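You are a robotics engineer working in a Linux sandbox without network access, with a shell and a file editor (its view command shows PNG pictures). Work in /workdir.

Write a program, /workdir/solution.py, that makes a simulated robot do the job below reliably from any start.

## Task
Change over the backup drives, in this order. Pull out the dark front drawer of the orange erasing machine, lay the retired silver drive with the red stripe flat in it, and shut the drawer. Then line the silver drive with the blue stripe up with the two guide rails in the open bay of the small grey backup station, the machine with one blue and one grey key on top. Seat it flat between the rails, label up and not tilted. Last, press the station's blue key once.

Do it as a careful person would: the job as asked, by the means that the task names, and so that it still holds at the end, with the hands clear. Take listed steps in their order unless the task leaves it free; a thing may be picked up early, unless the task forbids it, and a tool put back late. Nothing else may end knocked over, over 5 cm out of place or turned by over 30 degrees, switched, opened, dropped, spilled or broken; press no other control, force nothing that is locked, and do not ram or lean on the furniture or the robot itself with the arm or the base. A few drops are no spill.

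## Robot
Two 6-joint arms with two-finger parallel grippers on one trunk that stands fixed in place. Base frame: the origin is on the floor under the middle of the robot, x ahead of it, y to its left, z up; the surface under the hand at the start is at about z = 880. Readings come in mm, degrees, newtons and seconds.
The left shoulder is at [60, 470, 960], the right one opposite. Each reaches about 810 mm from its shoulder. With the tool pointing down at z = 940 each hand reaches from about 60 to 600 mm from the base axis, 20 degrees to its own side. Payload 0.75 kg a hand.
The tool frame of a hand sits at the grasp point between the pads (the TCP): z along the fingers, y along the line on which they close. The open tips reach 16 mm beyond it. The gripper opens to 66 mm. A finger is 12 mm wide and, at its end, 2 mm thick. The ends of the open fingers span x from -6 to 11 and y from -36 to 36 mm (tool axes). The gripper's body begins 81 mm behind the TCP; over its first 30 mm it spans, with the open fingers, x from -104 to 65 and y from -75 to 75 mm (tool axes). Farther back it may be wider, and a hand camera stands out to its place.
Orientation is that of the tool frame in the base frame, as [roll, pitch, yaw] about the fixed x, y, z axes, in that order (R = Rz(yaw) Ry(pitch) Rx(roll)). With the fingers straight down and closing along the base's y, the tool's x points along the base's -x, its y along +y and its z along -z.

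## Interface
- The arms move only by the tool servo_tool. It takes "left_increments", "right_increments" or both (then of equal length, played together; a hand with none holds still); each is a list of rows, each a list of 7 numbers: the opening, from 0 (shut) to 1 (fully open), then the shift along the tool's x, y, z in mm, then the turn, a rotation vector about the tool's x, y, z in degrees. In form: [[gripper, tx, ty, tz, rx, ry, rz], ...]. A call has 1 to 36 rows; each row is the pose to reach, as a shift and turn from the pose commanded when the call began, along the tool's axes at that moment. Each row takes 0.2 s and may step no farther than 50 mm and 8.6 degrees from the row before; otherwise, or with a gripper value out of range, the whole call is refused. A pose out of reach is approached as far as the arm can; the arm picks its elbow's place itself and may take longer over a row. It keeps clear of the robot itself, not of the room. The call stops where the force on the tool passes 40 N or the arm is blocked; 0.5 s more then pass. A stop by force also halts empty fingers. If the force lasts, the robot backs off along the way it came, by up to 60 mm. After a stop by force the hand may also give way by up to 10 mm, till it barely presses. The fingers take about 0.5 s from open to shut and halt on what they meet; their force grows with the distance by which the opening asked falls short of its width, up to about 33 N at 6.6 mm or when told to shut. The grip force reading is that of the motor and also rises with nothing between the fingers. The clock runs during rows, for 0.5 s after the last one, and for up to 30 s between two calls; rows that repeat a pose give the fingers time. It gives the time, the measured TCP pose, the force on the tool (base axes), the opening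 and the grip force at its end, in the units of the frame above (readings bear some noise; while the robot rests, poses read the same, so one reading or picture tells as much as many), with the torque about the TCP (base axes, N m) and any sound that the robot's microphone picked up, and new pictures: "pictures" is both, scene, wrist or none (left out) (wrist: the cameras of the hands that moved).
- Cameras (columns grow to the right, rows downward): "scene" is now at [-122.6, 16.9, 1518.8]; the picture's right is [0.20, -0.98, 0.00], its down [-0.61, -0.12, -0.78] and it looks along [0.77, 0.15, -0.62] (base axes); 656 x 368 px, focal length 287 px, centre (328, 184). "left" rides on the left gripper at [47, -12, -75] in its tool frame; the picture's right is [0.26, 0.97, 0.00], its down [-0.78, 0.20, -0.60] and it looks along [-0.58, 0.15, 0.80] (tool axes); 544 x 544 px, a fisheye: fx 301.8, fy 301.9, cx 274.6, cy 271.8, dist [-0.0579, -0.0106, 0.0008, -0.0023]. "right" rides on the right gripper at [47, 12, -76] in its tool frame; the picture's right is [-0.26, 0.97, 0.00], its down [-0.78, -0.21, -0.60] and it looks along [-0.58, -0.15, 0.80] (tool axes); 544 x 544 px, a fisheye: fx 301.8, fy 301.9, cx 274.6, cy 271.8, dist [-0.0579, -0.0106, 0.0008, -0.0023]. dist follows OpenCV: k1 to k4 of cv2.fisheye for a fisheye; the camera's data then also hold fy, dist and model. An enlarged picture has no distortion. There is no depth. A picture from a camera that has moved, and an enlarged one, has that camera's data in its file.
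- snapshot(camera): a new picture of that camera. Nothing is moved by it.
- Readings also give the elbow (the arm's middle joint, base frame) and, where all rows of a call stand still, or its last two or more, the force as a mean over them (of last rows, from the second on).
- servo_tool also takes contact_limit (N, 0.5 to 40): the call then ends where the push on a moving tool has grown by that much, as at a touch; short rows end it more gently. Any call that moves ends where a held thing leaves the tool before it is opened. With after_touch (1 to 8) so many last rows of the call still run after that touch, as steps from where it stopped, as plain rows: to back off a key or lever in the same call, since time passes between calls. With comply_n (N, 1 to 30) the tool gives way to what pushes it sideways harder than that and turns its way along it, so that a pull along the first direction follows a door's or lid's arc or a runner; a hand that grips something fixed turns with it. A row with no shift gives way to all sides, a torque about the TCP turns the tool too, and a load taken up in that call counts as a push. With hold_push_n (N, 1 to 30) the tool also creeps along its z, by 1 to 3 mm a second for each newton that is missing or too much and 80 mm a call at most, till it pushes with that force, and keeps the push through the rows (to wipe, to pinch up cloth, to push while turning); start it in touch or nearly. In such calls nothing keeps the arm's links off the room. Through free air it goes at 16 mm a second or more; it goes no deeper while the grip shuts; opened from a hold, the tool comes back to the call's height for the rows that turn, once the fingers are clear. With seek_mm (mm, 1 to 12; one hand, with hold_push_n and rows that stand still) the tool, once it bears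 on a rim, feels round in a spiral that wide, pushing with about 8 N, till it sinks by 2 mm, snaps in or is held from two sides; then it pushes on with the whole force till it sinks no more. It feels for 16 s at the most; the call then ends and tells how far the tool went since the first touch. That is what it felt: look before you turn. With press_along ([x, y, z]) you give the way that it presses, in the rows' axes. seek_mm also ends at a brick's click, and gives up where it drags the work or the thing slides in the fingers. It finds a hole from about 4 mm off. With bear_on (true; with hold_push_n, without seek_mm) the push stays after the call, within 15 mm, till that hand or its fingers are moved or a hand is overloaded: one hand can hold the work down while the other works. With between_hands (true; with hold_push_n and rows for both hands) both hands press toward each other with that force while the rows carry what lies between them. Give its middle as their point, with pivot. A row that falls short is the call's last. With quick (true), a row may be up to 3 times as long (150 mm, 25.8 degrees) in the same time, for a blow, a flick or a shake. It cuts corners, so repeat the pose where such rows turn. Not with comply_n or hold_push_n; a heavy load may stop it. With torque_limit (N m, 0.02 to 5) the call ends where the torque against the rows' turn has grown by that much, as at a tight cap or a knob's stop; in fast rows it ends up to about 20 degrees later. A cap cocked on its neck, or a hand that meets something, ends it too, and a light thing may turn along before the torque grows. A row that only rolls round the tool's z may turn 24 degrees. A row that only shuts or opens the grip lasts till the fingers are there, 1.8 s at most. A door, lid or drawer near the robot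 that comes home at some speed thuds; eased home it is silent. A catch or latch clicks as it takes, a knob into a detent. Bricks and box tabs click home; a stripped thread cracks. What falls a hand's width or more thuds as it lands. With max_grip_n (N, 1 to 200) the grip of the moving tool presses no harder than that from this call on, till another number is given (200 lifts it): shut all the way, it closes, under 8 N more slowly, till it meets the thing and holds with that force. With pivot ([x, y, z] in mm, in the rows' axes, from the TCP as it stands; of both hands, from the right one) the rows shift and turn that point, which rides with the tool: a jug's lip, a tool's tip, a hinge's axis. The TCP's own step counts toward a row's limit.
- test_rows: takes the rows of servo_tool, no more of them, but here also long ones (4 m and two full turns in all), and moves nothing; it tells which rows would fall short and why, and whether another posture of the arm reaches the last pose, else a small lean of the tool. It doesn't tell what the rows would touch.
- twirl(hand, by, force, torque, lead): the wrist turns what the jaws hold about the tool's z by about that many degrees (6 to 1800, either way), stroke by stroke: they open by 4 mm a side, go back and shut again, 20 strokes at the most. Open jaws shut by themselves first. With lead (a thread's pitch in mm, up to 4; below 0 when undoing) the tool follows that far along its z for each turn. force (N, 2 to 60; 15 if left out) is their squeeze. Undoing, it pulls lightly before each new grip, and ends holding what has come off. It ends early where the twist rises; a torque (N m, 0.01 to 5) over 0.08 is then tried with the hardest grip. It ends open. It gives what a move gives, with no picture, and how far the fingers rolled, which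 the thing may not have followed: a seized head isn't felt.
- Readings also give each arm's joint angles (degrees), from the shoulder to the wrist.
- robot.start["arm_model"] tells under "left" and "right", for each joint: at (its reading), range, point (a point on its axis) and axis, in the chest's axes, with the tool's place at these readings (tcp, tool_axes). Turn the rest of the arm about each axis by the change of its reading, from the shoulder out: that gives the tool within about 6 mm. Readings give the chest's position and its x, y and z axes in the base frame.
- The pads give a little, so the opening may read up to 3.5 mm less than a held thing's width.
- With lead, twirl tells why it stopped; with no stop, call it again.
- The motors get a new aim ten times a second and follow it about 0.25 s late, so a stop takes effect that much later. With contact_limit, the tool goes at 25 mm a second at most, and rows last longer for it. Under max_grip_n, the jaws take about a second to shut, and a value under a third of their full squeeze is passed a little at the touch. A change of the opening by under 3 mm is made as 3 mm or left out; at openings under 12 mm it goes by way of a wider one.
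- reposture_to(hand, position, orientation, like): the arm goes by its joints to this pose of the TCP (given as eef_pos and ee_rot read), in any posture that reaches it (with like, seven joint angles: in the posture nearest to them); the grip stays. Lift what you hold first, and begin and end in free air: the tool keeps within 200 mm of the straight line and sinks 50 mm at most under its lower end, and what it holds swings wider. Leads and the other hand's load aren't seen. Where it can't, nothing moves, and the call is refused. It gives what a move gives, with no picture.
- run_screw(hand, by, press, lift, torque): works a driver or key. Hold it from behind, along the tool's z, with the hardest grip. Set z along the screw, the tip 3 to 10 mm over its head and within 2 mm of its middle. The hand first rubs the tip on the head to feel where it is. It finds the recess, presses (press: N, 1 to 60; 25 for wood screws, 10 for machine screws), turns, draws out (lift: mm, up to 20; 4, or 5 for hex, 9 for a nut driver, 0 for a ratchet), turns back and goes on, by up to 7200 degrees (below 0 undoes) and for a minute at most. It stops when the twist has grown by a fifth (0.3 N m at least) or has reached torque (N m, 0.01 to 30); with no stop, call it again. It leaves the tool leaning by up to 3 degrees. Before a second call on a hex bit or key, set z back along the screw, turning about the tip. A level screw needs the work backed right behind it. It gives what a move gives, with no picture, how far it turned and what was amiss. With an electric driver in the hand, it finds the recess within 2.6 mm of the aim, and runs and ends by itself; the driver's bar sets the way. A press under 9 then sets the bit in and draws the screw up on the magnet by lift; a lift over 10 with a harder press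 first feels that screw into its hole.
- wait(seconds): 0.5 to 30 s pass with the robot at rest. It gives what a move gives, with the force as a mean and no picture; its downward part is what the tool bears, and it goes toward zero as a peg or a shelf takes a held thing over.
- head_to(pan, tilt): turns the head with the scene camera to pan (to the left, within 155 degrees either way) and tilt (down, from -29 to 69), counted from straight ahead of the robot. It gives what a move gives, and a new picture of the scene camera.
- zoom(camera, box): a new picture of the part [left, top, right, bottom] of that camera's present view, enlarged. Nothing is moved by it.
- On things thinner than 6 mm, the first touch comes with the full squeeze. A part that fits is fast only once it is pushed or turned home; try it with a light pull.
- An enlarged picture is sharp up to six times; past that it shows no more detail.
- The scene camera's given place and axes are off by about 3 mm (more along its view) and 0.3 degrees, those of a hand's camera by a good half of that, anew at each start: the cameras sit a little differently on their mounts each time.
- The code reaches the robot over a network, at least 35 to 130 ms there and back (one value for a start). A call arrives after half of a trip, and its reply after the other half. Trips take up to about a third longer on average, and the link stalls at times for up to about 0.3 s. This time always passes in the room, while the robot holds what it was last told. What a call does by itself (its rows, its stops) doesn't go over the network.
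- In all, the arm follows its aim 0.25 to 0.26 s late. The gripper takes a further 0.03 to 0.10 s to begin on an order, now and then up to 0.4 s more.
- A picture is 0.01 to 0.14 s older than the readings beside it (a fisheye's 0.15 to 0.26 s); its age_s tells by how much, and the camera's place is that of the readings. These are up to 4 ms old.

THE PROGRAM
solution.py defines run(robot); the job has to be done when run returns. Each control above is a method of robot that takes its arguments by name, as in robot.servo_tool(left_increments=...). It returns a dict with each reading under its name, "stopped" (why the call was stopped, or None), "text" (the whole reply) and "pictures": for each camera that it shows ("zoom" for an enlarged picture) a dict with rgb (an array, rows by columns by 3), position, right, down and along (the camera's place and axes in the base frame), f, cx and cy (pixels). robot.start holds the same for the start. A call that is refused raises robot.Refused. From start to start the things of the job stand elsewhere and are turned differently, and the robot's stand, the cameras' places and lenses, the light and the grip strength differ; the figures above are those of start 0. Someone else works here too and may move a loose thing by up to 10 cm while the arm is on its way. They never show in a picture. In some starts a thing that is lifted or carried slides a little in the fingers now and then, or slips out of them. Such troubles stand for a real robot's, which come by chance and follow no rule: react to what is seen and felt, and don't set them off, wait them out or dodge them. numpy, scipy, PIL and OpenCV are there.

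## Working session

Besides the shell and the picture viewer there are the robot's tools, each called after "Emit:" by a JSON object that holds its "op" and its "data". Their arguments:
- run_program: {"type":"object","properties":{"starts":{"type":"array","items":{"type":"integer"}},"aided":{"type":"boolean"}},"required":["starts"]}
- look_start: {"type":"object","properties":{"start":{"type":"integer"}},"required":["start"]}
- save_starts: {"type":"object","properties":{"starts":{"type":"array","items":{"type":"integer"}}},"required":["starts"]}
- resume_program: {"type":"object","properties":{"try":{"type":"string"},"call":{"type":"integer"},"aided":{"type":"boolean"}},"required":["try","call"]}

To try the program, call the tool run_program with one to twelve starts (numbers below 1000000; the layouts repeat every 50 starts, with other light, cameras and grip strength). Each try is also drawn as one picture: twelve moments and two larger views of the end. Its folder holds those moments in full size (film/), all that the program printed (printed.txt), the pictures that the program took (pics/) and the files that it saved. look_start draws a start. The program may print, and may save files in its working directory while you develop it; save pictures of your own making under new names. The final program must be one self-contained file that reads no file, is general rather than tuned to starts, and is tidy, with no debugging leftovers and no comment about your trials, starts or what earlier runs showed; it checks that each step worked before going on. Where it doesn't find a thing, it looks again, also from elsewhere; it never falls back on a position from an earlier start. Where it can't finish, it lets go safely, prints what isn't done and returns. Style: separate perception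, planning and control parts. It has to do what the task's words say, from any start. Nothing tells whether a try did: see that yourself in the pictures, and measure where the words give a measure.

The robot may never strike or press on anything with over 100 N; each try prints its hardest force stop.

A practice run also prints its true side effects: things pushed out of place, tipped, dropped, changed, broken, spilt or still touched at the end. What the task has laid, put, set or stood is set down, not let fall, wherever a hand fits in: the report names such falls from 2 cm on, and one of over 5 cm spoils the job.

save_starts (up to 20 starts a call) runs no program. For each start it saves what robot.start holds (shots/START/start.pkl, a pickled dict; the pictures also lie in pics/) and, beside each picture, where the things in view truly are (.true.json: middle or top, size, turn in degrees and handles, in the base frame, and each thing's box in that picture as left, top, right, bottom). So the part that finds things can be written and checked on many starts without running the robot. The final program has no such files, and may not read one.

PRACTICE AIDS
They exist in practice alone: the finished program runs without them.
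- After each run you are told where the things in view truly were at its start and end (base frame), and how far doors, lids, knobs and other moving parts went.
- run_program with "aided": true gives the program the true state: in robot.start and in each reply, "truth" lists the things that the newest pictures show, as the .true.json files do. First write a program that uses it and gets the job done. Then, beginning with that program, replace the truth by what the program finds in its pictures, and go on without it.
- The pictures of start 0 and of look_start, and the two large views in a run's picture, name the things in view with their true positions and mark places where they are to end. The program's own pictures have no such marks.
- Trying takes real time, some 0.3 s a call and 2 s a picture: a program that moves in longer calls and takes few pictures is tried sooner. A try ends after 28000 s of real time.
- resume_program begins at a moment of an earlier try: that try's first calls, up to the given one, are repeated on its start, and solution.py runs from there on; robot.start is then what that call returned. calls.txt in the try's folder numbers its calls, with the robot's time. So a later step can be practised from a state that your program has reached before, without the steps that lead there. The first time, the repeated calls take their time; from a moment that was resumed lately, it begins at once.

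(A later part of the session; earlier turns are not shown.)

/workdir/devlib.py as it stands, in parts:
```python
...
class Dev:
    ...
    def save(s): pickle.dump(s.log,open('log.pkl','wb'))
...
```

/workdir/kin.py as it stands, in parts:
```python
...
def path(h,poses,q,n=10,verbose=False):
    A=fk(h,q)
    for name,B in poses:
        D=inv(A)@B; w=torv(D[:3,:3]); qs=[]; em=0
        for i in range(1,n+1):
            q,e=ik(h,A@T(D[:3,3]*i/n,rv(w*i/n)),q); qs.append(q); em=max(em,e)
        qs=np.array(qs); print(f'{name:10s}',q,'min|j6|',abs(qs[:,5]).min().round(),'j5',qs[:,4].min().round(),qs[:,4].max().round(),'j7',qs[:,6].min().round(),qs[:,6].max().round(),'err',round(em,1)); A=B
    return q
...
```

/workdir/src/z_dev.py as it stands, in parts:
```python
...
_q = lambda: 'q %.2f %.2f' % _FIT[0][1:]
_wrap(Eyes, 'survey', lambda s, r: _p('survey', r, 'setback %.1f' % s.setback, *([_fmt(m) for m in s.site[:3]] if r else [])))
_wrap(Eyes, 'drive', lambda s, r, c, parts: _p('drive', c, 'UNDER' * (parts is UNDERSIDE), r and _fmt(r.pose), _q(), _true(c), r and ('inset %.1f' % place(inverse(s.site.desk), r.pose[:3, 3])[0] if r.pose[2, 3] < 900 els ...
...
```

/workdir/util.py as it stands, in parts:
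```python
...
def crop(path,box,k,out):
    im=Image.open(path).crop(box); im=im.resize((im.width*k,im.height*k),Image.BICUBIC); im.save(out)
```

Emit:
{"op": "run_program", "data": {"starts": [30,31,32,33,34,35,36,37,38,39]}}

```text
start 30: the program ran to its end; ended at 304 s after 229 calls; force stops 0; side effects: none; picture: runs/030_start30/film.png
truly, at the start (base frame, mm): degausser tray middle [506.0, -100.0, 928.0], slid to 0.0 (shut 0.0, open 145.0); retired drive middle [318.0, 87.0, 885.0], turned 146.0 degrees; weekly backup drive middle [285.0, 217.0, 885.0], turned 11.0 degrees; backup station bay top [577.0, 200.0, 920.0], turned -90.0 degrees; backup station backup key middle [665.0, 228.0, 968.0], slid to -0.0 (shut 0.0, open 2.0); drive crusher lever middle [506.0, -470.0, 1241.0], turned to -0.0 degrees (shut 0.0, open 52.0); voice recorder middle [305.0, 410.0, 889.0], turned -76.0 degrees; drive crusher ram middle [540.0, -470.0, 972.0], slid to 0.0 (shut 0.0, open 30.0); backup station middle [595.0, 200.0, 922.0], turned -90.0 degrees; backup station verify key middle [665.0, 172.0, 968.0], slid to -0.0 (shut 0.0, open 2.0); microfiche drawer middle [392.0, 120.0, 740.0], slid to 0.0 (shut 0.0, open 343.0); degausser erase key middle [462.0, -170.0, 1015.0], slid to -0.0 (shut 0.0, open 2.0); degausser middle [595.0, -100.0, 965.0], turned -90.0 degrees; recorder charger middle [601.0, 400.0, 900.0], turned -90.0 degrees; dictation deck erase key middle [490.0, 545.0, 928.0], slid to -0.0 (shut 0.0, open 2.0)
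truly, at the end (base frame, mm): degausser tray middle [506.0, -100.0, 928.0], slid to -0.0 (shut 0.0, open 145.0); weekly backup drive middle [578.0, 198.0, 925.0], turned 90.0 degrees; backup station bay top [578.0, 200.0, 920.0], turned -90.0 degrees; backup station backup key middle [666.0, 228.0, 968.0], slid to -0.0 (shut 0.0, open 2.0); voice recorder middle [305.0, 410.0, 889.0], turned -76.0 degrees; drive crusher lever middle [506.0, -470.0, 1241.0], turned to -0.0 degrees (shut 0.0, open 52.0); dictation cassette middle [275.0, 600.0, 884.0], turned -102.0 degrees; drive crusher ram middle [540.0, -470.0, 972.0], slid to 0.0 (shut 0.0, open 30.0); dictation deck erase key middle [490.0, 545.0, 928.0], slid to -0.0 (shut 0.0, open 2.0); degausser erase key middle [462.0, -170.0, 1015.0], slid to -0.0 (shut 0.0, open 2.0); dictation deck play key middle [490.0, 645.0, 928.0], slid to -0.0 (shut 0.0, open 2.0); dictation cassette middle [305.0, 710.0, 884.0], turned -81.0 degrees; index d drawer middle [404.0, 497.0, 742.0], slid to 0.0 (shut 0.0, open 343.0); dictation deck middle [565.0, 620.0, 909.0], turned -90.0 degrees; recorder charger middle [601.0, 400.0, 900.0], turned -90.0 degrees; dictation deck cassette lid middle [582.0, 670.0, 936.0], turned to -0.0 degrees (shut 0.0, open 95.0)
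truly, parts that move: degausser tray slides from 0 (shut) to 145 (open) mm: 0 at the start, 0 to 145 on the way, -0 at the end; backup station backup key slides from 0 (shut) to 2 (open) mm: -0 at the start, -0 to 2 on the way, -0 at the end; drive crusher lever turns from 0 (shut) to 52 (open) degrees: -0 at the start, -0 to -0 on the way, -0 at the end; drive crusher ram slides from 0 (shut) to 30 (open) mm: 0 at the start, 0 to 0 on the way, 0 at the end; backup station verify key slides from 0 (shut) to 2 (open) mm: -0 at the start, -0 to -0 on the way, -0 at the end; microfiche drawer slides from 0 (shut) to 343 (open) mm: 0 at the start, 0 to 0 on the way, 0 at the end; degausser erase key slides from 0 (shut) to 2 (open) mm: -0 at the start, -0 to -0 on the way, -0 at the end; dictation deck erase key slides from 0 (shut) to 2 (open) mm: -0 at the start, -0 to -0 on the way, -0 at the end
Done.

start 31: the program ran to its end; ended at 303 s after 222 calls; force stops 0; side effects: none; picture: runs/030_start31/film.png
truly, at the start (base frame, mm): degausser tray middle [556.0, -50.0, 928.0], slid to 0.0 (shut 0.0, open 145.0); retired drive middle [372.0, 104.0, 885.0], turned -55.0 degrees; weekly backup drive middle [363.0, 234.0, 885.0], turned -86.0 degrees; backup station bay top [627.0, 250.0, 920.0], turned -90.0 degrees; backup station backup key middle [715.0, 278.0, 968.0], slid to -0.0 (shut 0.0, open 2.0); drive crusher lever middle [556.0, -420.0, 1241.0], turned to -0.0 degrees (shut 0.0, open 52.0); voice recorder middle [355.0, 460.0, 889.0], turned -76.0 degrees; drive crusher ram middle [590.0, -420.0, 972.0], slid to 0.0 (shut 0.0, open 30.0); microfiche drawer middle [442.0, 170.0, 740.0], slid to 0.0 (shut 0.0, open 343.0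); degausser erase key middle [512.0, -120.0, 1015.0], slid to -0.0 (shut 0.0, open 2.0); backup station middle [645.0, 250.0, 922.0], turned -90.0 degrees
truly, at the end (base frame, mm): degausser tray middle [556.0, -50.0, 928.0], slid to -0.0 (shut 0.0, open 145.0); retired drive middle [620.0, -51.0, 924.0], turned -90.0 degrees; weekly backup drive middle [626.0, 250.0, 925.0], turned 91.0 degrees; backup station bay top [627.0, 250.0, 920.0], turned -90.0 degrees; backup station backup key middle [715.0, 278.0, 968.0], slid to -0.0 (shut 0.0, open 2.0); voice recorder middle [355.0, 460.0, 889.0], turned -76.0 degrees; drive crusher lever middle [556.0, -420.0, 1241.0], turned to -0.0 degrees (shut 0.0, open 52.0); dictation cassette middle [325.0, 650.0, 884.0], turned -102.0 degrees; drive crusher ram middle [590.0, -420.0, 972.0], slid to 0.0 (shut 0.0, open 30.0); degausser erase key middle [512.0, -120.0, 1015.0], slid to -0.0 (shut 0.0, open 2.0); dictation cassette middle [355.0, 760.0, 884.0], turned -81.0 degrees; dictation deck play key middle [540.0, 695.0, 928.0], slid to -0.0 (shut 0.0, open 2.0); index d drawer middle [454.0, 547.0, 742.0], slid to 0.0 (shut 0.0, open 343.0)
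truly, parts that move: degausser tray slides from 0 (shut) to 145 (open) mm: 0 at the start, 0 to 145 on the way, -0 at the end; backup station backup key slides from 0 (shut) to 2 (open) mm: -0 at the start, -0 to 2 on the way, -0 at the end; drive crusher lever turns from 0 (shut) to 52 (open) degrees: -0 at the start, -0 to -0 on the way, -0 at the end; drive crusher ram slides from 0 (shut) to 30 (open) mm: 0 at the start, 0 to 0 on the way, 0 at the end; microfiche drawer slides from 0 (shut) to 343 (open) mm: 0 at the start, 0 to 0 on the way, 0 at the end; degausser erase key slides from 0 (shut) to 2 (open) mm: -0 at the start, -0 to -0 on the way, -0 at the end; dictation deck erase key slides from 0 (shut) to 2 (open) mm: -0 at the start, -0 to -0 on the way, -0 at the end; dictation deck stop key slides from 0 (shut) to 2 (open) mm: -0 at the start, -0 to -0 on the way, -0 at the end
Done.

start 32: the program ran to its end; ended at 329 s after 233 calls; force stops 0; side effects: none; picture: runs/030_start32/film.png
truly, at the start (base frame, mm): degausser tray middle [506.0, -100.0, 928.0], slid to 0.0 (shut 0.0, open 145.0); retired drive middle [317.0, 75.0, 885.0], turned -167.0 degrees; weekly backup drive middle [322.0, 203.0, 885.0], turned -58.0 degrees; backup station bay top [577.0, 200.0, 920.0], turned -90.0 degrees; backup station backup key middle [665.0, 228.0, 968.0], slid to -0.0 (shut 0.0, open 2.0); drive crusher lever middle [506.0, -470.0, 1241.0], turned to -0.0 degrees (shut 0.0, open 52.0); voice recorder middle [305.0, 410.0, 889.0], turned -76.0 degrees; drive crusher ram middle [540.0, -470.0, 972.0], slid to 0.0 (shut 0.0, open 30.0); backup station middle [595.0, 200.0, 922.0], turned -90.0 degrees; backup station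 verify key middle [665.0, 172.0, 968.0], slid to -0.0 (shut 0.0, open 2.0); degausser erase key middle [462.0, -170.0, 1015.0], slid to -0.0 (shut 0.0, open 2.0); microfiche drawer middle [392.0, 120.0, 740.0], slid to 0.0 (shut 0.0, open 343.0); degausser middle [595.0, -100.0, 965.0], turned -90.0 degrees
truly, at the end (base frame, mm): degausser tray middle [506.0, -100.0, 928.0], slid to -0.0 (shut 0.0, open 145.0); weekly backup drive middle [578.0, 198.0, 925.0], turned 90.0 degrees; backup station bay top [577.0, 200.0, 920.0], turned -90.0 degrees; backup station backup key middle [665.0, 228.0, 968.0], slid to -0.0 (shut 0.0, open 2.0); voice recorder middle [305.0, 410.0, 889.0], turned -76.0 degrees; drive crusher lever middle [506.0, -470.0, 1241.0], turned to -0.0 degrees (shut 0.0, open 52.0); dictation cassette middle [275.0, 600.0, 884.0], turned -102.0 degrees; drive crusher ram middle [540.0, -470.0, 972.0], slid to 0.0 (shut 0.0, open 30.0); dictation deck erase key middle [490.0, 545.0, 928.0], slid to -0.0 (shut 0.0, open 2.0); degausser erase key middle [462.0, -170.0, 1015.0], slid to -0.0 (shut 0.0, open 2.0); dictation deck play key middle [490.0, 645.0, 928.0], slid to -0.0 (shut 0.0, open 2.0); dictation cassette middle [305.0, 710.0, 884.0], turned -81.0 degrees; index d drawer middle [404.0, 497.0, 742.0], slid to 0.0 (shut 0.0, open 343.0); dictation deck middle [565.0, 620.0, 909.0], turned -90.0 degrees; recorder charger middle [601.0, 400.0, 900.0], turned -90.0 degrees; dictation deck cassette lid middle [582.0, 670.0, 936.0], turned to -0.0 degrees (shut 0.0, open 95.0)
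truly, parts that move: degausser tray slides from 0 (shut) to 145 (open) mm: 0 at the start, 0 to 145 on the way, -0 at the end; backup station backup key slides from 0 (shut) to 2 (open) mm: -0 at the start, -0 to 2 on the way, -0 at the end; drive crusher lever turns from 0 (shut) to 52 (open) degrees: -0 at the start, -0 to -0 on the way, -0 at the end; drive crusher ram slides from 0 (shut) to 30 (open) mm: 0 at the start, 0 to 0 on the way, 0 at the end; backup station verify key slides from 0 (shut) to 2 (open) mm: -0 at the start, -0 to -0 on the way, -0 at the end; degausser erase key slides from 0 (shut) to 2 (open) mm: -0 at the start, -0 to -0 on the way, -0 at the end; microfiche drawer slides from 0 (shut) to 343 (open) mm: 0 at the start, 0 to 0 on the way, 0 at the end; dictation deck stop key slides from 0 (shut) to 2 (open) mm: -0 at the start, -0 to -0 on the way, -0 at the end
Done.

start 33: the program ran to its end; ended at 280 s after 208 calls; force stops 0; side effects: none; picture: runs/030_start33/film.png
truly, at the start (base frame, mm): degausser tray middle [556.0, -100.0, 928.0], slid to 0.0 (shut 0.0, open 145.0); retired drive middle [345.0, 59.0, 885.0], turned -49.0 degrees; weekly backup drive middle [344.0, 188.0, 885.0], turned 78.0 degrees; backup station bay top [627.0, 200.0, 920.0], turned -90.0 degrees; backup station backup key middle [715.0, 228.0, 968.0], slid to -0.0 (shut 0.0, open 2.0); voice recorder middle [355.0, 410.0, 889.0], turned -76.0 degrees; drive crusher lever middle [556.0, -470.0, 1241.0], turned to -0.0 degrees (shut 0.0, open 52.0); drive crusher ram middle [590.0, -470.0, 972.0], slid to -0.0 (shut 0.0, open 30.0); microfiche drawer middle [442.0, 120.0, 740.0], slid to 0.0 (shut 0.0, open 343.0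); backup station middle [645.0, 200.0, 922.0], turned -90.0 degrees; degausser erase key middle [512.0, -170.0, 1015.0], slid to -0.0 (shut 0.0, open 2.0)
truly, at the end (base frame, mm): degausser tray middle [556.0, -100.0, 928.0], slid to -0.0 (shut 0.0, open 145.0); retired drive middle [619.0, -97.0, 924.0], turned -90.0 degrees; weekly backup drive middle [628.0, 198.0, 925.0], turned 90.0 degrees; backup station bay top [627.0, 200.0, 920.0], turned -90.0 degrees; backup station backup key middle [715.0, 228.0, 968.0], slid to -0.0 (shut 0.0, open 2.0); voice recorder middle [355.0, 410.0, 889.0], turned -76.0 degrees; dictation cassette middle [325.0, 600.0, 884.0], turned -102.0 degrees; drive crusher lever middle [556.0, -470.0, 1241.0], turned to -0.0 degrees (shut 0.0, open 52.0); dictation deck erase key middle [540.0, 545.0, 928.0], slid to -0.0 (shut 0.0, open 2.0); drive crusher ram middle [590.0, -470.0, 972.0], slid to -0.0 (shut 0.0, open 30.0); degausser erase key middle [512.0, -170.0, 1015.0], slid to -0.0 (shut 0.0, open 2.0); dictation cassette middle [355.0, 710.0, 884.0], turned -81.0 degrees; index d drawer middle [454.0, 497.0, 742.0], slid to 0.0 (shut 0.0, open 343.0); dictation deck rewind key middle [540.0, 695.0, 928.0], slid to -0.0 (shut 0.0, open 2.0)
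truly, parts that move: degausser tray slides from 0 (shut) to 145 (open) mm: 0 at the start, 0 to 145 on the way, -0 at the end; backup station backup key slides from 0 (shut) to 2 (open) mm: -0 at the start, -0 to 2 on the way, -0 at the end; drive crusher lever turns from 0 (shut) to 52 (open) degrees: -0 at the start, -0 to -0 on the way, -0 at the end; drive crusher ram slides from 0 (shut) to 30 (open) mm: -0 at the start, -0 to -0 on the way, -0 at the end; microfiche drawer slides from 0 (shut) to 343 (open) mm: 0 at the start, 0 to 0 on the way, 0 at the end; degausser erase key slides from 0 (shut) to 2 (open) mm: -0 at the start, -0 to -0 on the way, -0 at the end; dictation deck erase key slides from 0 (shut) to 2 (open) mm: -0 at the start, -0 to -0 on the way, -0 at the end; dictation deck stop key slides from 0 (shut) to 2 (open) mm: -0 at the start, -0 to -0 on the way, -0 at the end
Done.

start 34: the program ran to its end; ended at 302 s after 221 calls; force stops 0; side effects: none; picture: runs/030_start34/film.png
truly, at the start (base frame, mm): degausser tray middle [506.0, -150.0, 928.0], slid to 0.0 (shut 0.0, open 145.0); retired drive middle [332.0, 32.0, 885.0], turned -61.0 degrees; weekly backup drive middle [287.0, 163.0, 885.0], turned -31.0 degrees; backup station bay top [577.0, 150.0, 920.0], turned -90.0 degrees; backup station backup key middle [665.0, 178.0, 968.0], slid to -0.0 (shut 0.0, open 2.0); drive crusher lever middle [506.0, -520.0, 1241.0], turned to -0.0 degrees (shut 0.0, open 52.0); voice recorder middle [305.0, 360.0, 889.0], turned -76.0 degrees; degausser power switch middle [459.0, -49.0, 938.0], slid to 0.0 (shut 0.0, open 12.0); drive crusher ram middle [540.0, -520.0, 972.0], slid to 0.0 (shut 0.0,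 open 30.0); backup station middle [595.0, 150.0, 922.0], turned -90.0 degrees; backup station verify key middle [665.0, 122.0, 968.0], slid to -0.0 (shut 0.0, open 2.0); microfiche drawer middle [392.0, 71.0, 740.0], slid to 0.0 (shut 0.0, open 343.0); dictation deck erase key middle [490.0, 495.0, 928.0], slid to -0.0 (shut 0.0, open 2.0); recorder charger middle [601.0, 350.0, 900.0], turned -90.0 degrees; degausser erase key middle [462.0, -220.0, 1015.0], slid to -0.0 (shut 0.0, open 2.0); dictation cassette middle [275.0, 550.0, 884.0], turned -102.0 degrees
truly, at the end (base frame, mm): degausser tray middle [506.0, -150.0, 928.0], slid to -0.0 (shut 0.0, open 145.0); weekly backup drive middle [578.0, 149.0, 925.0], turned 90.0 degrees; backup station bay top [578.0, 150.0, 920.0], turned -90.0 degrees; backup station backup key middle [666.0, 178.0, 968.0], slid to -0.0 (shut 0.0, open 2.0); voice recorder middle [305.0, 360.0, 889.0], turned -76.0 degrees; dictation cassette middle [275.0, 550.0, 884.0], turned -102.0 degrees; drive crusher lever middle [506.0, -520.0, 1241.0], turned to -0.0 degrees (shut 0.0, open 52.0); degausser erase key middle [462.0, -220.0, 1015.0], slid to -0.0 (shut 0.0, open 2.0); dictation deck erase key middle [490.0, 495.0, 928.0], slid to -0.0 (shut 0.0, open 2.0); dictation deck stop key middle [490.0, 545.0, 928.0], slid to -0.0 (shut 0.0, open 2.0); drive crusher ram middle [540.0, -520.0, 972.0], slid to 0.0 (shut 0.0, open 30.0); dictation cassette middle [305.0, 660.0, 884.0], turned -81.0 degrees; dictation deck rewind key middle [490.0, 645.0, 928.0], slid to -0.0 (shut 0.0, open 2.0); dictation deck middle [565.0, 570.0, 909.0], turned -90.0 degrees; index d drawer middle [404.0, 447.0, 742.0], slid to 0.0 (shut 0.0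, open 343.0); dictation deck cassette lid middle [582.0, 620.0, 936.0], turned to -0.0 degrees (shut 0.0, open 95.0)
truly, parts that move: degausser tray slides from 0 (shut) to 145 (open) mm: 0 at the start, 0 to 145 on the way, -0 at the end; backup station backup key slides from 0 (shut) to 2 (open) mm: -0 at the start, -0 to 2 on the way, -0 at the end; drive crusher lever turns from 0 (shut) to 52 (open) degrees: -0 at the start, -0 to -0 on the way, -0 at the end; degausser power switch slides from 0 (shut) to 12 (open) mm: 0 at the start, 0 to 0 on the way, 0 at the end; drive crusher ram slides from 0 (shut) to 30 (open) mm: 0 at the start, 0 to 0 on the way, 0 at the end; backup station verify key slides from 0 (shut) to 2 (open) mm: -0 at the start, -0 to -0 on the way, -0 at the end; microfiche drawer slides from 0 (shut) to 343 (open) mm: 0 at the start, 0 to 0 on the way, 0 at the end; dictation deck erase key slides from 0 (shut) to 2 (open) mm: -0 at the start, -0 to -0 on the way, -0 at the end
Done.

start 35: the program ran to its end; ended at 317 s after 235 calls; force stops 0; side effects: none; picture: runs/030_start35/film.png
truly, at the start (base frame, mm): degausser tray middle [556.0, -150.0, 928.0], slid to 0.0 (shut 0.0, open 145.0); retired drive middle [361.0, 14.0, 885.0], turned 111.0 degrees; weekly backup drive middle [379.0, 161.0, 885.0], turned -53.0 degrees; backup station bay top [627.0, 150.0, 920.0], turned -90.0 degrees; backup station backup key middle [715.0, 178.0, 968.0], slid to -0.0 (shut 0.0, open 2.0); drive crusher lever middle [556.0, -520.0, 1241.0], turned to -0.0 degrees (shut 0.0, open 52.0); voice recorder middle [355.0, 360.0, 889.0], turned -76.0 degrees; drive crusher ram middle [590.0, -520.0, 972.0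], slid to 0.0 (shut 0.0, open 30.0); microfiche drawer middle [442.0, 70.0, 740.0], slid to 0.0 (shut 0.0, open 343.0); degausser erase key middle [512.0, -220.0, 1015.0], slid to -0.0 (shut 0.0, open 2.0)
truly, at the end (base frame, mm): degausser tray middle [556.0, -150.0, 928.0], slid to -0.0 (shut 0.0, open 145.0); retired drive middle [617.0, -150.0, 924.0], turned 92.0 degrees; weekly backup drive middle [627.0, 149.0, 925.0], turned 91.0 degrees; backup station bay top [627.0, 150.0, 920.0], turned -90.0 degrees; backup station backup key middle [715.0, 178.0, 968.0], slid to -0.0 (shut 0.0, open 2.0); voice recorder middle [355.0, 360.0, 889.0], turned -76.0 degrees; dictation cassette middle [325.0, 550.0, 884.0], turned -102.0 degrees; drive crusher lever middle [556.0, -520.0, 1241.0], turned to -0.0 degrees (shut 0.0, open 52.0); degausser erase key middle [512.0, -220.0, 1015.0], slid to -0.0 (shut 0.0, open 2.0); dictation deck erase key middle [540.0, 495.0, 928.0], slid to -0.0 (shut 0.0, open 2.0); dictation cassette middle [355.0, 660.0, 884.0], turned -81.0 degrees; dictation deck stop key middle [540.0, 545.0, 928.0], slid to -0.0 (shut 0.0, open 2.0); drive crusher ram middle [590.0, -520.0, 972.0], slid to 0.0 (shut 0.0, open 30.0); index d drawer middle [454.0, 447.0, 742.0], slid to 0.0 (shut 0.0, open 343.0); dictation deck middle [615.0, 570.0, 909.0], turned -90.0 degrees
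truly, parts that move: degausser tray slides from 0 (shut) to 145 (open) mm: 0 at the start, 0 to 145 on the way, -0 at the end; backup station backup key slides from 0 (shut) to 2 (open) mm: -0 at the start, -0 to 2 on the way, -0 at the end; drive crusher lever turns from 0 (shut) to 52 (open) degrees: -0 at the start, -0 to -0 on the way, -0 at the end; drive crusher ram slides from 0 (shut) to 30 (open) mm: 0 at the start, 0 to 0 on the way, 0 at the end; microfiche drawer slides from 0 (shut) to 343 (open) mm: 0 at the start, 0 to 0 on the way, 0 at the end; degausser erase key slides from 0 (shut) to 2 (open) mm: -0 at the start, -0 to -0 on the way, -0 at the end; dictation deck erase key slides from 0 (shut) to 2 (open) mm: -0 at the start, -0 to -0 on the way, -0 at the end; dictation deck stop key slides from 0 (shut) to 2 (open) mm: -0 at the start, -0 to -0 on the way, -0 at the end
Done.

start 36: the program ran to its end; ended at 322 s after 231 calls; force stops 0; side effects: none; picture: runs/030_start36/film.png
truly, at the start (base frame, mm): degausser tray middle [556.0, -100.0, 928.0], slid to 0.0 (shut 0.0, open 145.0); retired drive middle [378.0, 74.0, 885.0], turned -63.0 degrees; weekly backup drive middle [381.0, 183.0, 885.0], turned -95.0 degrees; backup station bay top [627.0, 200.0, 920.0], turned -90.0 degrees; backup station backup key middle [715.0, 228.0, 968.0], slid to -0.0 (shut 0.0, open 2.0); voice recorder middle [355.0, 410.0, 889.0], turned -76.0 degrees; drive crusher lever middle [556.0, -470.0, 1241.0], turned to -0.0 degrees (shut 0.0, open 52.0); drive crusher ram middle [590.0, -470.0, 972.0], slid to 0.0 (shut 0.0, open 30.0); microfiche drawer middle [442.0, 120.0, 740.0], slid to 0.0 (shut 0.0, open 343.0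); backup station middle [645.0, 200.0, 922.0], turned -90.0 degrees; degausser erase key middle [512.0, -170.0, 1015.0], slid to -0.0 (shut 0.0, open 2.0); backup station verify key middle [715.0, 172.0, 968.0], slid to -0.0 (shut 0.0, open 2.0)
truly, at the end (base frame, mm): degausser tray middle [556.0, -100.0, 928.0], slid to -0.0 (shut 0.0, open 145.0); retired drive middle [619.0, -102.0, 924.0], turned -89.0 degrees; weekly backup drive middle [627.0, 199.0, 925.0], turned 91.0 degrees; backup station bay top [627.0, 200.0, 920.0], turned -90.0 degrees; backup station backup key middle [715.0, 228.0, 968.0], slid to -0.0 (shut 0.0, open 2.0); voice recorder middle [355.0, 410.0, 889.0], turned -76.0 degrees; dictation cassette middle [325.0, 600.0, 884.0], turned -102.0 degrees; drive crusher lever middle [556.0, -470.0, 1241.0], turned to -0.0 degrees (shut 0.0, open 52.0); dictation deck erase key middle [540.0, 545.0, 928.0], slid to -0.0 (shut 0.0, open 2.0); drive crusher ram middle [590.0, -470.0, 972.0], slid to 0.0 (shut 0.0, open 30.0); degausser erase key middle [512.0, -170.0, 1015.0], slid to -0.0 (shut 0.0, open 2.0); dictation deck stop key middle [540.0, 595.0, 928.0], slid to -0.0 (shut 0.0, open 2.0); dictation cassette middle [355.0, 710.0, 884.0], turned -81.0 degrees; index d drawer middle [454.0, 497.0, 742.0], slid to 0.0 (shut 0.0, open 343.0); dictation deck rewind key middle [540.0, 695.0, 928.0], slid to -0.0 (shut 0.0, open 2.0)
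truly, parts that move: degausser tray slides from 0 (shut) to 145 (open) mm: 0 at the start, 0 to 145 on the way, -0 at the end; backup station backup key slides from 0 (shut) to 2 (open) mm: -0 at the start, -0 to 2 on the way, -0 at the end; drive crusher lever turns from 0 (shut) to 52 (open) degrees: -0 at the start, -0 to -0 on the way, -0 at the end; drive crusher ram slides from 0 (shut) to 30 (open) mm: 0 at the start, 0 to 0 on the way, 0 at the end; microfiche drawer slides from 0 (shut) to 343 (open) mm: 0 at the start, 0 to 0 on the way, 0 at the end; degausser erase key slides from 0 (shut) to 2 (open) mm: -0 at the start, -0 to -0 on the way, -0 at the end; backup station verify key slides from 0 (shut) to 2 (open) mm: -0 at the start, -0 to -0 on the way, -0 at the end; dictation deck erase key slides from 0 (shut) to 2 (open) mm: -0 at the start, -0 to -0 on the way, -0 at the end
Done.

start 37: the program ran to its end; ended at 327 s after 219 calls; force stops 0; side effects: none; picture: runs/030_start37/film.png
truly, at the start (base frame, mm): degausser tray middle [506.0, -200.0, 928.0], slid to 0.0 (shut 0.0, open 145.0); retired drive middle [326.0, -45.0, 885.0], turned 136.0 degrees; weekly backup drive middle [315.0, 96.0, 885.0], turned -92.0 degrees; backup station bay top [577.0, 100.0, 920.0], turned -90.0 degrees; backup station backup key middle [665.0, 128.0, 968.0], slid to -0.0 (shut 0.0, open 2.0); degausser erase key middle [462.0, -270.0, 1015.0], slid to -0.0 (shut 0.0, open 2.0); degausser power switch middle [459.0, -99.0, 938.0], slid to 0.0 (shut 0.0, open 12.0); degausser middle [595.0, -200.0, 965.0], turned -90.0 degrees; voice recorder middle [305.0, 310.0, 889.0], turned -76.0 degrees; backup station middle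 [595.0, 100.0, 922.0], turned -90.0 degrees; microfiche drawer middle [392.0, 21.0, 740.0], slid to 0.0 (shut 0.0, open 343.0); backup station verify key middle [665.0, 72.0, 968.0], slid to -0.0 (shut 0.0, open 2.0)
truly, at the end (base frame, mm): degausser tray middle [506.0, -200.0, 928.0], slid to -0.0 (shut 0.0, open 145.0); weekly backup drive middle [577.0, 100.0, 925.0], turned 91.0 degrees; backup station bay top [577.0, 100.0, 920.0], turned -90.0 degrees; backup station backup key middle [665.0, 128.0, 968.0], slid to -0.0 (shut 0.0, open 2.0); dictation cassette middle [275.0, 500.0, 884.0], turned -102.0 degrees; voice recorder middle [305.0, 310.0, 889.0], turned -76.0 degrees; degausser erase key middle [462.0, -270.0, 1015.0], slid to -0.0 (shut 0.0, open 2.0); dictation deck erase key middle [490.0, 445.0, 928.0], slid to -0.0 (shut 0.0, open 2.0); drive crusher lever middle [506.0, -570.0, 1241.0], turned to -0.0 degrees (shut 0.0, open 52.0); dictation cassette middle [305.0, 610.0, 884.0], turned -81.0 degrees; dictation deck stop key middle [490.0, 495.0, 928.0], slid to -0.0 (shut 0.0, open 2.0); dictation deck play key middle [490.0, 545.0, 928.0], slid to -0.0 (shut 0.0, open 2.0); drive crusher ram middle [540.0, -570.0, 972.0], slid to 0.0 (shut 0.0, open 30.0); dictation deck middle [565.0, 520.0, 909.0], turned -90.0 degrees; dictation deck cassette lid middle [582.0, 570.0, 936.0], turned to -0.0 degrees (shut 0.0, open 95.0); index d drawer middle [404.0, 397.0, 742.0], slid to 0.0 (shut 0.0, open 343.0)
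truly, parts that move: degausser tray slides from 0 (shut) to 145 (open) mm: 0 at the start, 0 to 145 on the way, -0 at the end; backup station backup key slides from 0 (shut) to 2 (open) mm: -0 at the start, -0 to 2 on the way, -0 at the end; degausser erase key slides from 0 (shut) to 2 (open) mm: -0 at the start, -0 to -0 on the way, -0 at the end; degausser power switch slides from 0 (shut) to 12 (open) mm: 0 at the start, 0 to 0 on the way, 0 at the end; microfiche drawer slides from 0 (shut) to 343 (open) mm: 0 at the start, 0 to 0 on the way, 0 at the end; backup station verify key slides from 0 (shut) to 2 (open) mm: -0 at the start, -0 to -0 on the way, -0 at the end; dictation deck erase key slides from 0 (shut) to 2 (open) mm: -0 at the start, -0 to -0 on the way, -0 at the end; dictation deck stop key slides from 0 (shut) to 2 (open) mm: -0 at the start, -0 to -0 on the way, -0 at the end
Done.

start 38: the program ran to its end; ended at 287 s after 212 calls; force stops 0; side effects: none; picture: runs/030_start38/film.png
truly, at the start (base frame, mm): degausser tray middle [556.0, -150.0, 928.0], slid to 0.0 (shut 0.0, open 145.0); retired drive middle [350.0, 20.0, 885.0], turned 90.0 degrees; weekly backup drive middle [331.0, 135.0, 885.0], turned -170.0 degrees; backup station bay top [627.0, 150.0, 920.0], turned -90.0 degrees; backup station backup key middle [715.0, 178.0, 968.0], slid to -0.0 (shut 0.0, open 2.0); voice recorder middle [355.0, 360.0, 889.0], turned -76.0 degrees; drive crusher lever middle [556.0, -520.0, 1241.0], turned to -0.0 degrees (shut 0.0, open 52.0); drive crusher ram middle [590.0, -520.0, 972.0], slid to 0.0 (shut 0.0, open 30.0); microfiche drawer middle [442.0, 70.0, 740.0], slid to 0.0 (shut 0.0, open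 343.0); degausser erase key middle [512.0, -220.0, 1015.0], slid to -0.0 (shut 0.0, open 2.0)
truly, at the end (base frame, mm): degausser tray middle [556.0, -150.0, 928.0], slid to -0.0 (shut 0.0, open 145.0); retired drive middle [619.0, -150.0, 924.0], turned 92.0 degrees; weekly backup drive middle [627.0, 150.0, 925.0], turned 91.0 degrees; backup station bay top [627.0, 150.0, 920.0], turned -90.0 degrees; backup station backup key middle [715.0, 178.0, 968.0], slid to -0.0 (shut 0.0, open 2.0); voice recorder middle [355.0, 360.0, 889.0], turned -76.0 degrees; dictation cassette middle [325.0, 550.0, 884.0], turned -102.0 degrees; drive crusher lever middle [556.0, -520.0, 1241.0], turned to -0.0 degrees (shut 0.0, open 52.0); degausser erase key middle [512.0, -220.0, 1015.0], slid to -0.0 (shut 0.0, open 2.0); dictation deck erase key middle [540.0, 495.0, 928.0], slid to -0.0 (shut 0.0, open 2.0); dictation cassette middle [355.0, 660.0, 884.0], turned -81.0 degrees; dictation deck stop key middle [540.0, 545.0, 928.0], slid to -0.0 (shut 0.0, open 2.0); drive crusher ram middle [590.0, -520.0, 972.0], slid to 0.0 (shut 0.0, open 30.0); index d drawer middle [454.0, 447.0, 742.0], slid to 0.0 (shut 0.0, open 343.0); dictation deck middle [615.0, 570.0, 909.0], turned -90.0 degrees
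truly, parts that move: degausser tray slides from 0 (shut) to 145 (open) mm: 0 at the start, 0 to 145 on the way, -0 at the end; backup station backup key slides from 0 (shut) to 2 (open) mm: -0 at the start, -0 to 2 on the way, -0 at the end; drive crusher lever turns from 0 (shut) to 52 (open) degrees: -0 at the start, -0 to -0 on the way, -0 at the end; drive crusher ram slides from 0 (shut) to 30 (open) mm: 0 at the start, 0 to 0 on the way, 0 at the end; microfiche drawer slides from 0 (shut) to 343 (open) mm: 0 at the start, 0 to 0 on the way, 0 at the end; degausser erase key slides from 0 (shut) to 2 (open) mm: -0 at the start, -0 to -0 on the way, -0 at the end; dictation deck erase key slides from 0 (shut) to 2 (open) mm: -0 at the start, -0 to -0 on the way, -0 at the end; dictation deck stop key slides from 0 (shut) to 2 (open) mm: -0 at the start, -0 to -0 on the way, -0 at the end
Done.

start 39: the program ran to its end; ended at 270 s after 198 calls; force stops 0; side effects: none; picture: runs/030_start39/film.png
truly, at the start (base frame, mm): degausser tray middle [506.0, -50.0, 928.0], slid to 0.0 (shut 0.0, open 145.0); retired drive middle [320.0, 114.0, 885.0], turned -170.0 degrees; weekly backup drive middle [293.0, 239.0, 885.0], turned 61.0 degrees; backup station bay top [577.0, 250.0, 920.0], turned -90.0 degrees; backup station backup key middle [665.0, 278.0, 968.0], slid to -0.0 (shut 0.0, open 2.0); drive crusher lever middle [506.0, -420.0, 1241.0], turned to -0.0 degrees (shut 0.0, open 52.0); voice recorder middle [305.0, 460.0, 889.0], turned -76.0 degrees; drive crusher ram middle [540.0, -420.0, 972.0], slid to 0.0 (shut 0.0, open 30.0); degausser power switch middle [459.0, 51.0, 938.0], slid to 0.0 (shut 0.0, open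 12.0); backup station middle [595.0, 250.0, 922.0], turned -90.0 degrees; backup station verify key middle [665.0, 222.0, 968.0], slid to -0.0 (shut 0.0, open 2.0); microfiche drawer middle [392.0, 170.0, 740.0], slid to 0.0 (shut 0.0, open 343.0); degausser erase key middle [462.0, -120.0, 1015.0], slid to -0.0 (shut 0.0, open 2.0); dictation deck erase key middle [490.0, 595.0, 928.0], slid to -0.0 (shut 0.0, open 2.0); recorder charger middle [601.0, 450.0, 900.0], turned -90.0 degrees
truly, at the end (base frame, mm): degausser tray middle [506.0, -50.0, 928.0], slid to -0.0 (shut 0.0, open 145.0); weekly backup drive middle [578.0, 248.0, 925.0], turned 90.0 degrees; backup station bay top [577.0, 250.0, 920.0], turned -90.0 degrees; backup station backup key middle [665.0, 278.0, 968.0], slid to -0.0 (shut 0.0, open 2.0); voice recorder middle [305.0, 460.0, 889.0], turned -76.0 degrees; drive crusher lever middle [506.0, -420.0, 1241.0], turned to -0.0 degrees (shut 0.0, open 52.0); drive crusher ram middle [540.0, -420.0, 972.0], slid to 0.0 (shut 0.0, open 30.0); dictation cassette middle [275.0, 650.0, 884.0], turned -102.0 degrees; dictation deck stop key middle [490.0, 645.0, 928.0], slid to -0.0 (shut 0.0, open 2.0); degausser erase key middle [462.0, -120.0, 1015.0], slid to -0.0 (shut 0.0, open 2.0); dictation deck play key middle [490.0, 695.0, 928.0], slid to -0.0 (shut 0.0, open 2.0); dictation cassette middle [305.0, 760.0, 884.0], turned -81.0 degrees; index d drawer middle [404.0, 547.0, 742.0], slid to 0.0 (shut 0.0, open 343.0); recorder charger middle [601.0, 450.0, 900.0], turned -90.0 degrees; backup station middle [595.0, 250.0, 922.0], turned -90.0 degrees; dictation deck middle [565.0, 670.0, 909.0], turned -90.0 degrees
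truly, parts that move: degausser tray slides from 0 (shut) to 145 (open) mm: 0 at the start, 0 to 145 on the way, -0 at the end; backup station backup key slides from 0 (shut) to 2 (open) mm: -0 at the start, -0 to 2 on the way, -0 at the end; drive crusher lever turns from 0 (shut) to 52 (open) degrees: -0 at the start, -0 to -0 on the way, -0 at the end; drive crusher ram slides from 0 (shut) to 30 (open) mm: 0 at the start, 0 to 0 on the way, 0 at the end; degausser power switch slides from 0 (shut) to 12 (open) mm: 0 at the start, 0 to 0 on the way, 0 at the end; backup station verify key slides from 0 (shut) to 2 (open) mm: -0 at the start, -0 to -0 on the way, -0 at the end; microfiche drawer slides from 0 (shut) to 343 (open) mm: 0 at the start, 0 to 0 on the way, 0 at the end; degausser erase key slides from 0 (shut) to 2 (open) mm: -0 at the start, -0 to -0 on the way, -0 at the end
Done.
```

```bash
cd /workdir && sed -i 's/s\.setback/s.depth_error/' src/z_dev.py; ls runs/030_start30/pics | grep png | tr '\n' ' '; cat runs/030_start30/pics/$(ls runs/030_start30/pics | grep zoom | grep json | tail -1)
```

```text
000_left.png 000_right.png 000_scene.png 008_scene.png 009_zoom.png 010_zoom.png 011_zoom.png 012_zoom.png 013_zoom.png 014_zoom.png 017_left.png 028_zoom.png 029_zoom.png 030_zoom.png 033_left.png 044_zoom.png 045_zoom.png 046_zoom.png 049_left.png 060_zoom.png 061_zoom.png 062_zoom.png 064_right.png 089_zoom.png 090_zoom.png 091_zoom.png 094_right.png 107_zoom.png 126_zoom.png 127_zoom.png 128_zoom.png 129_zoom.png 147_zoom.png 148_zoom.png 149_zoom.png 152_left.png 162_zoom.png 163_zoom.png 165_left.png 176_zoom.png 177_zoom.png 179_left.png 195_zoom.png 200_zoom.png 208_zoom.png 213_zoom.png 227_zoom.png 228_zoom.png 230_left.png 240_zoom.png 241_zoom.png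 242_zoom.png 245_left.png 263_zoom.png {"position": [-130.2, 6.7, 1502.2], "right": [0.0873, -0.9962, 0.0], "down": [-0.7623, -0.0668, -0.6438], "along": [0.6414, 0.0562, -0.7652], "f": 1325.9, "cx": 548.1, "cy": 454.1, "age_s": 0.045}
```

```bash
cd /workdir && mkdir -p tmp && python - <<'E'
import glob,os
from PIL import Image, ImageDraw
def sheet(items,out,w=500,cols=4):
    ims=[(n,Image.open(f).convert('RGB')) for n,f in items]
    ims=[(n,i.crop((i.width//2-int(i.height*.6),0,i.width//2+int(i.height*.6),i.height))) for n,i in ims]
    h=int(w*ims[0][1].height/ims[0][1].width)
    W=Image.new('RGB',(w*cols,h*((len(ims)+cols-1)//cols)))
    for k,(n,i) in enumerate(ims):
        W.paste(i.resize((w,h),Image.LANCZOS),(w*(k%cols),h*(k//cols))); ImageDraw.Draw(W).text((w*(k%cols)+4,h*(k//cols)+4),n,fill=(0,255,0))
    W.save(out)
tray,end=[],[]
for s in range(30,40):
    fs=sorted(glob.glob(f'runs/030_start{s}/pics/*.png'))
    z={int(os.path.basename(f)[:3]):f for f in fs if 'zoom' in f}
    k=[n for n in z if n>30 and all(n+j in z for j in range(4))]
    print(s,k,max(z))
    tray.append((f'start {s}',z[k[0]])); end.append((f'start {s}',z[max(z)]))
sheet(tray,'tmp/final_tray.png',400); sheet(end,'tmp/final_bay.png',400)
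E
```

```text
30 [126] 263
31 [110] 256
32 [124] 269
33 [104] 240
34 [108] 254
35 [105] 270
36 [124] 267
37 [108] 253
38 [92] 245
39 [104] 231
```

View /workdir/tmp/final_tray.png

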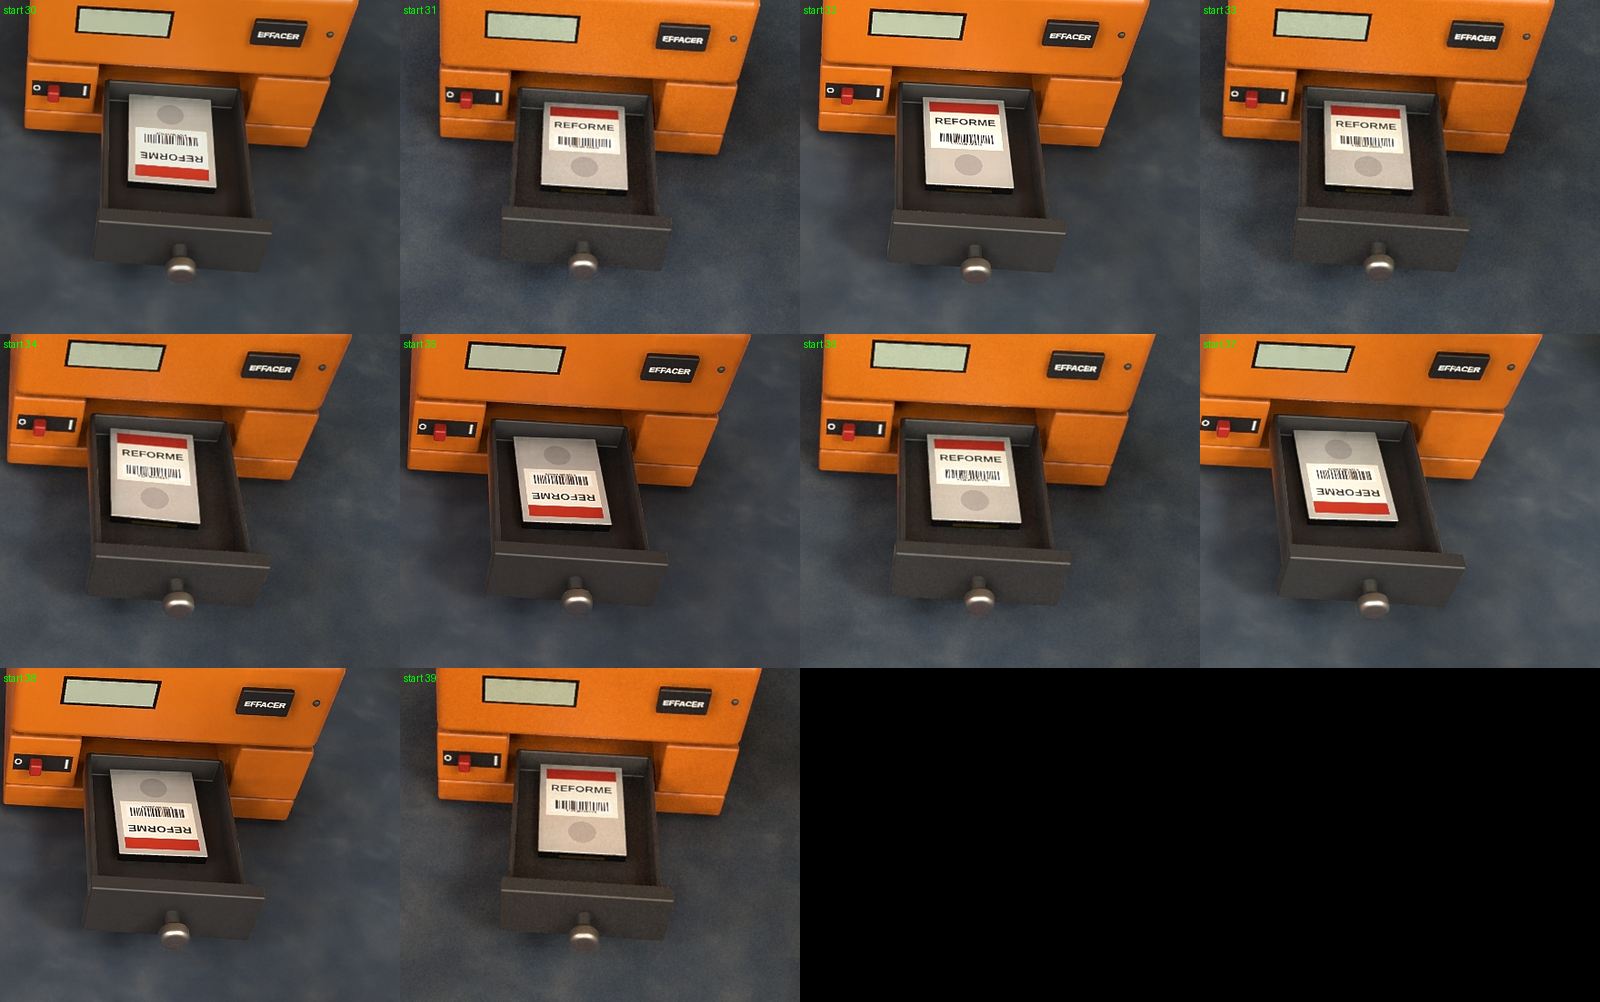

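View /workdir/tmp/final_bay.png

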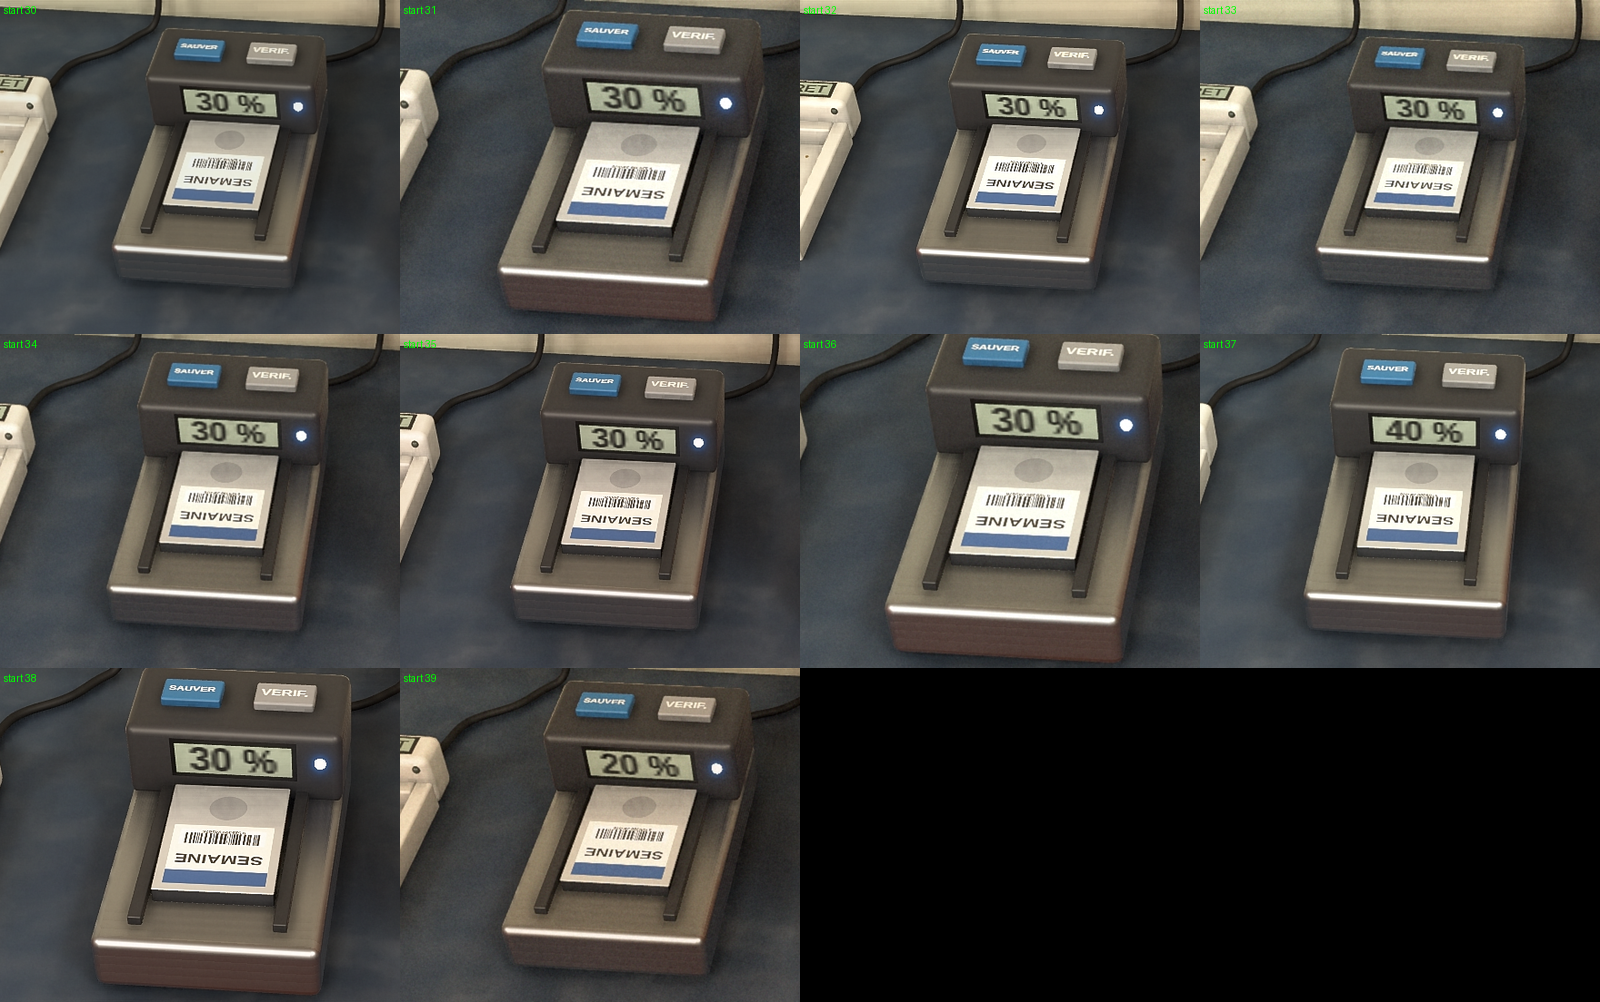

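```bash
cd /workdir && for s in 30 39; do cmp solution.py runs/030_start$s/solution.py && echo "same as run on $s"; done; grep -nE "truth|pickle|imwrite|[^_]open\(|np\.(load|save)" solution.py || echo "no file access or truth use"; cat runs/030_start3*/printed.txt | sort | uniq -c
```

```text
same as run on 30
same as run on 39
no file access or truth use
     10 Done.
```

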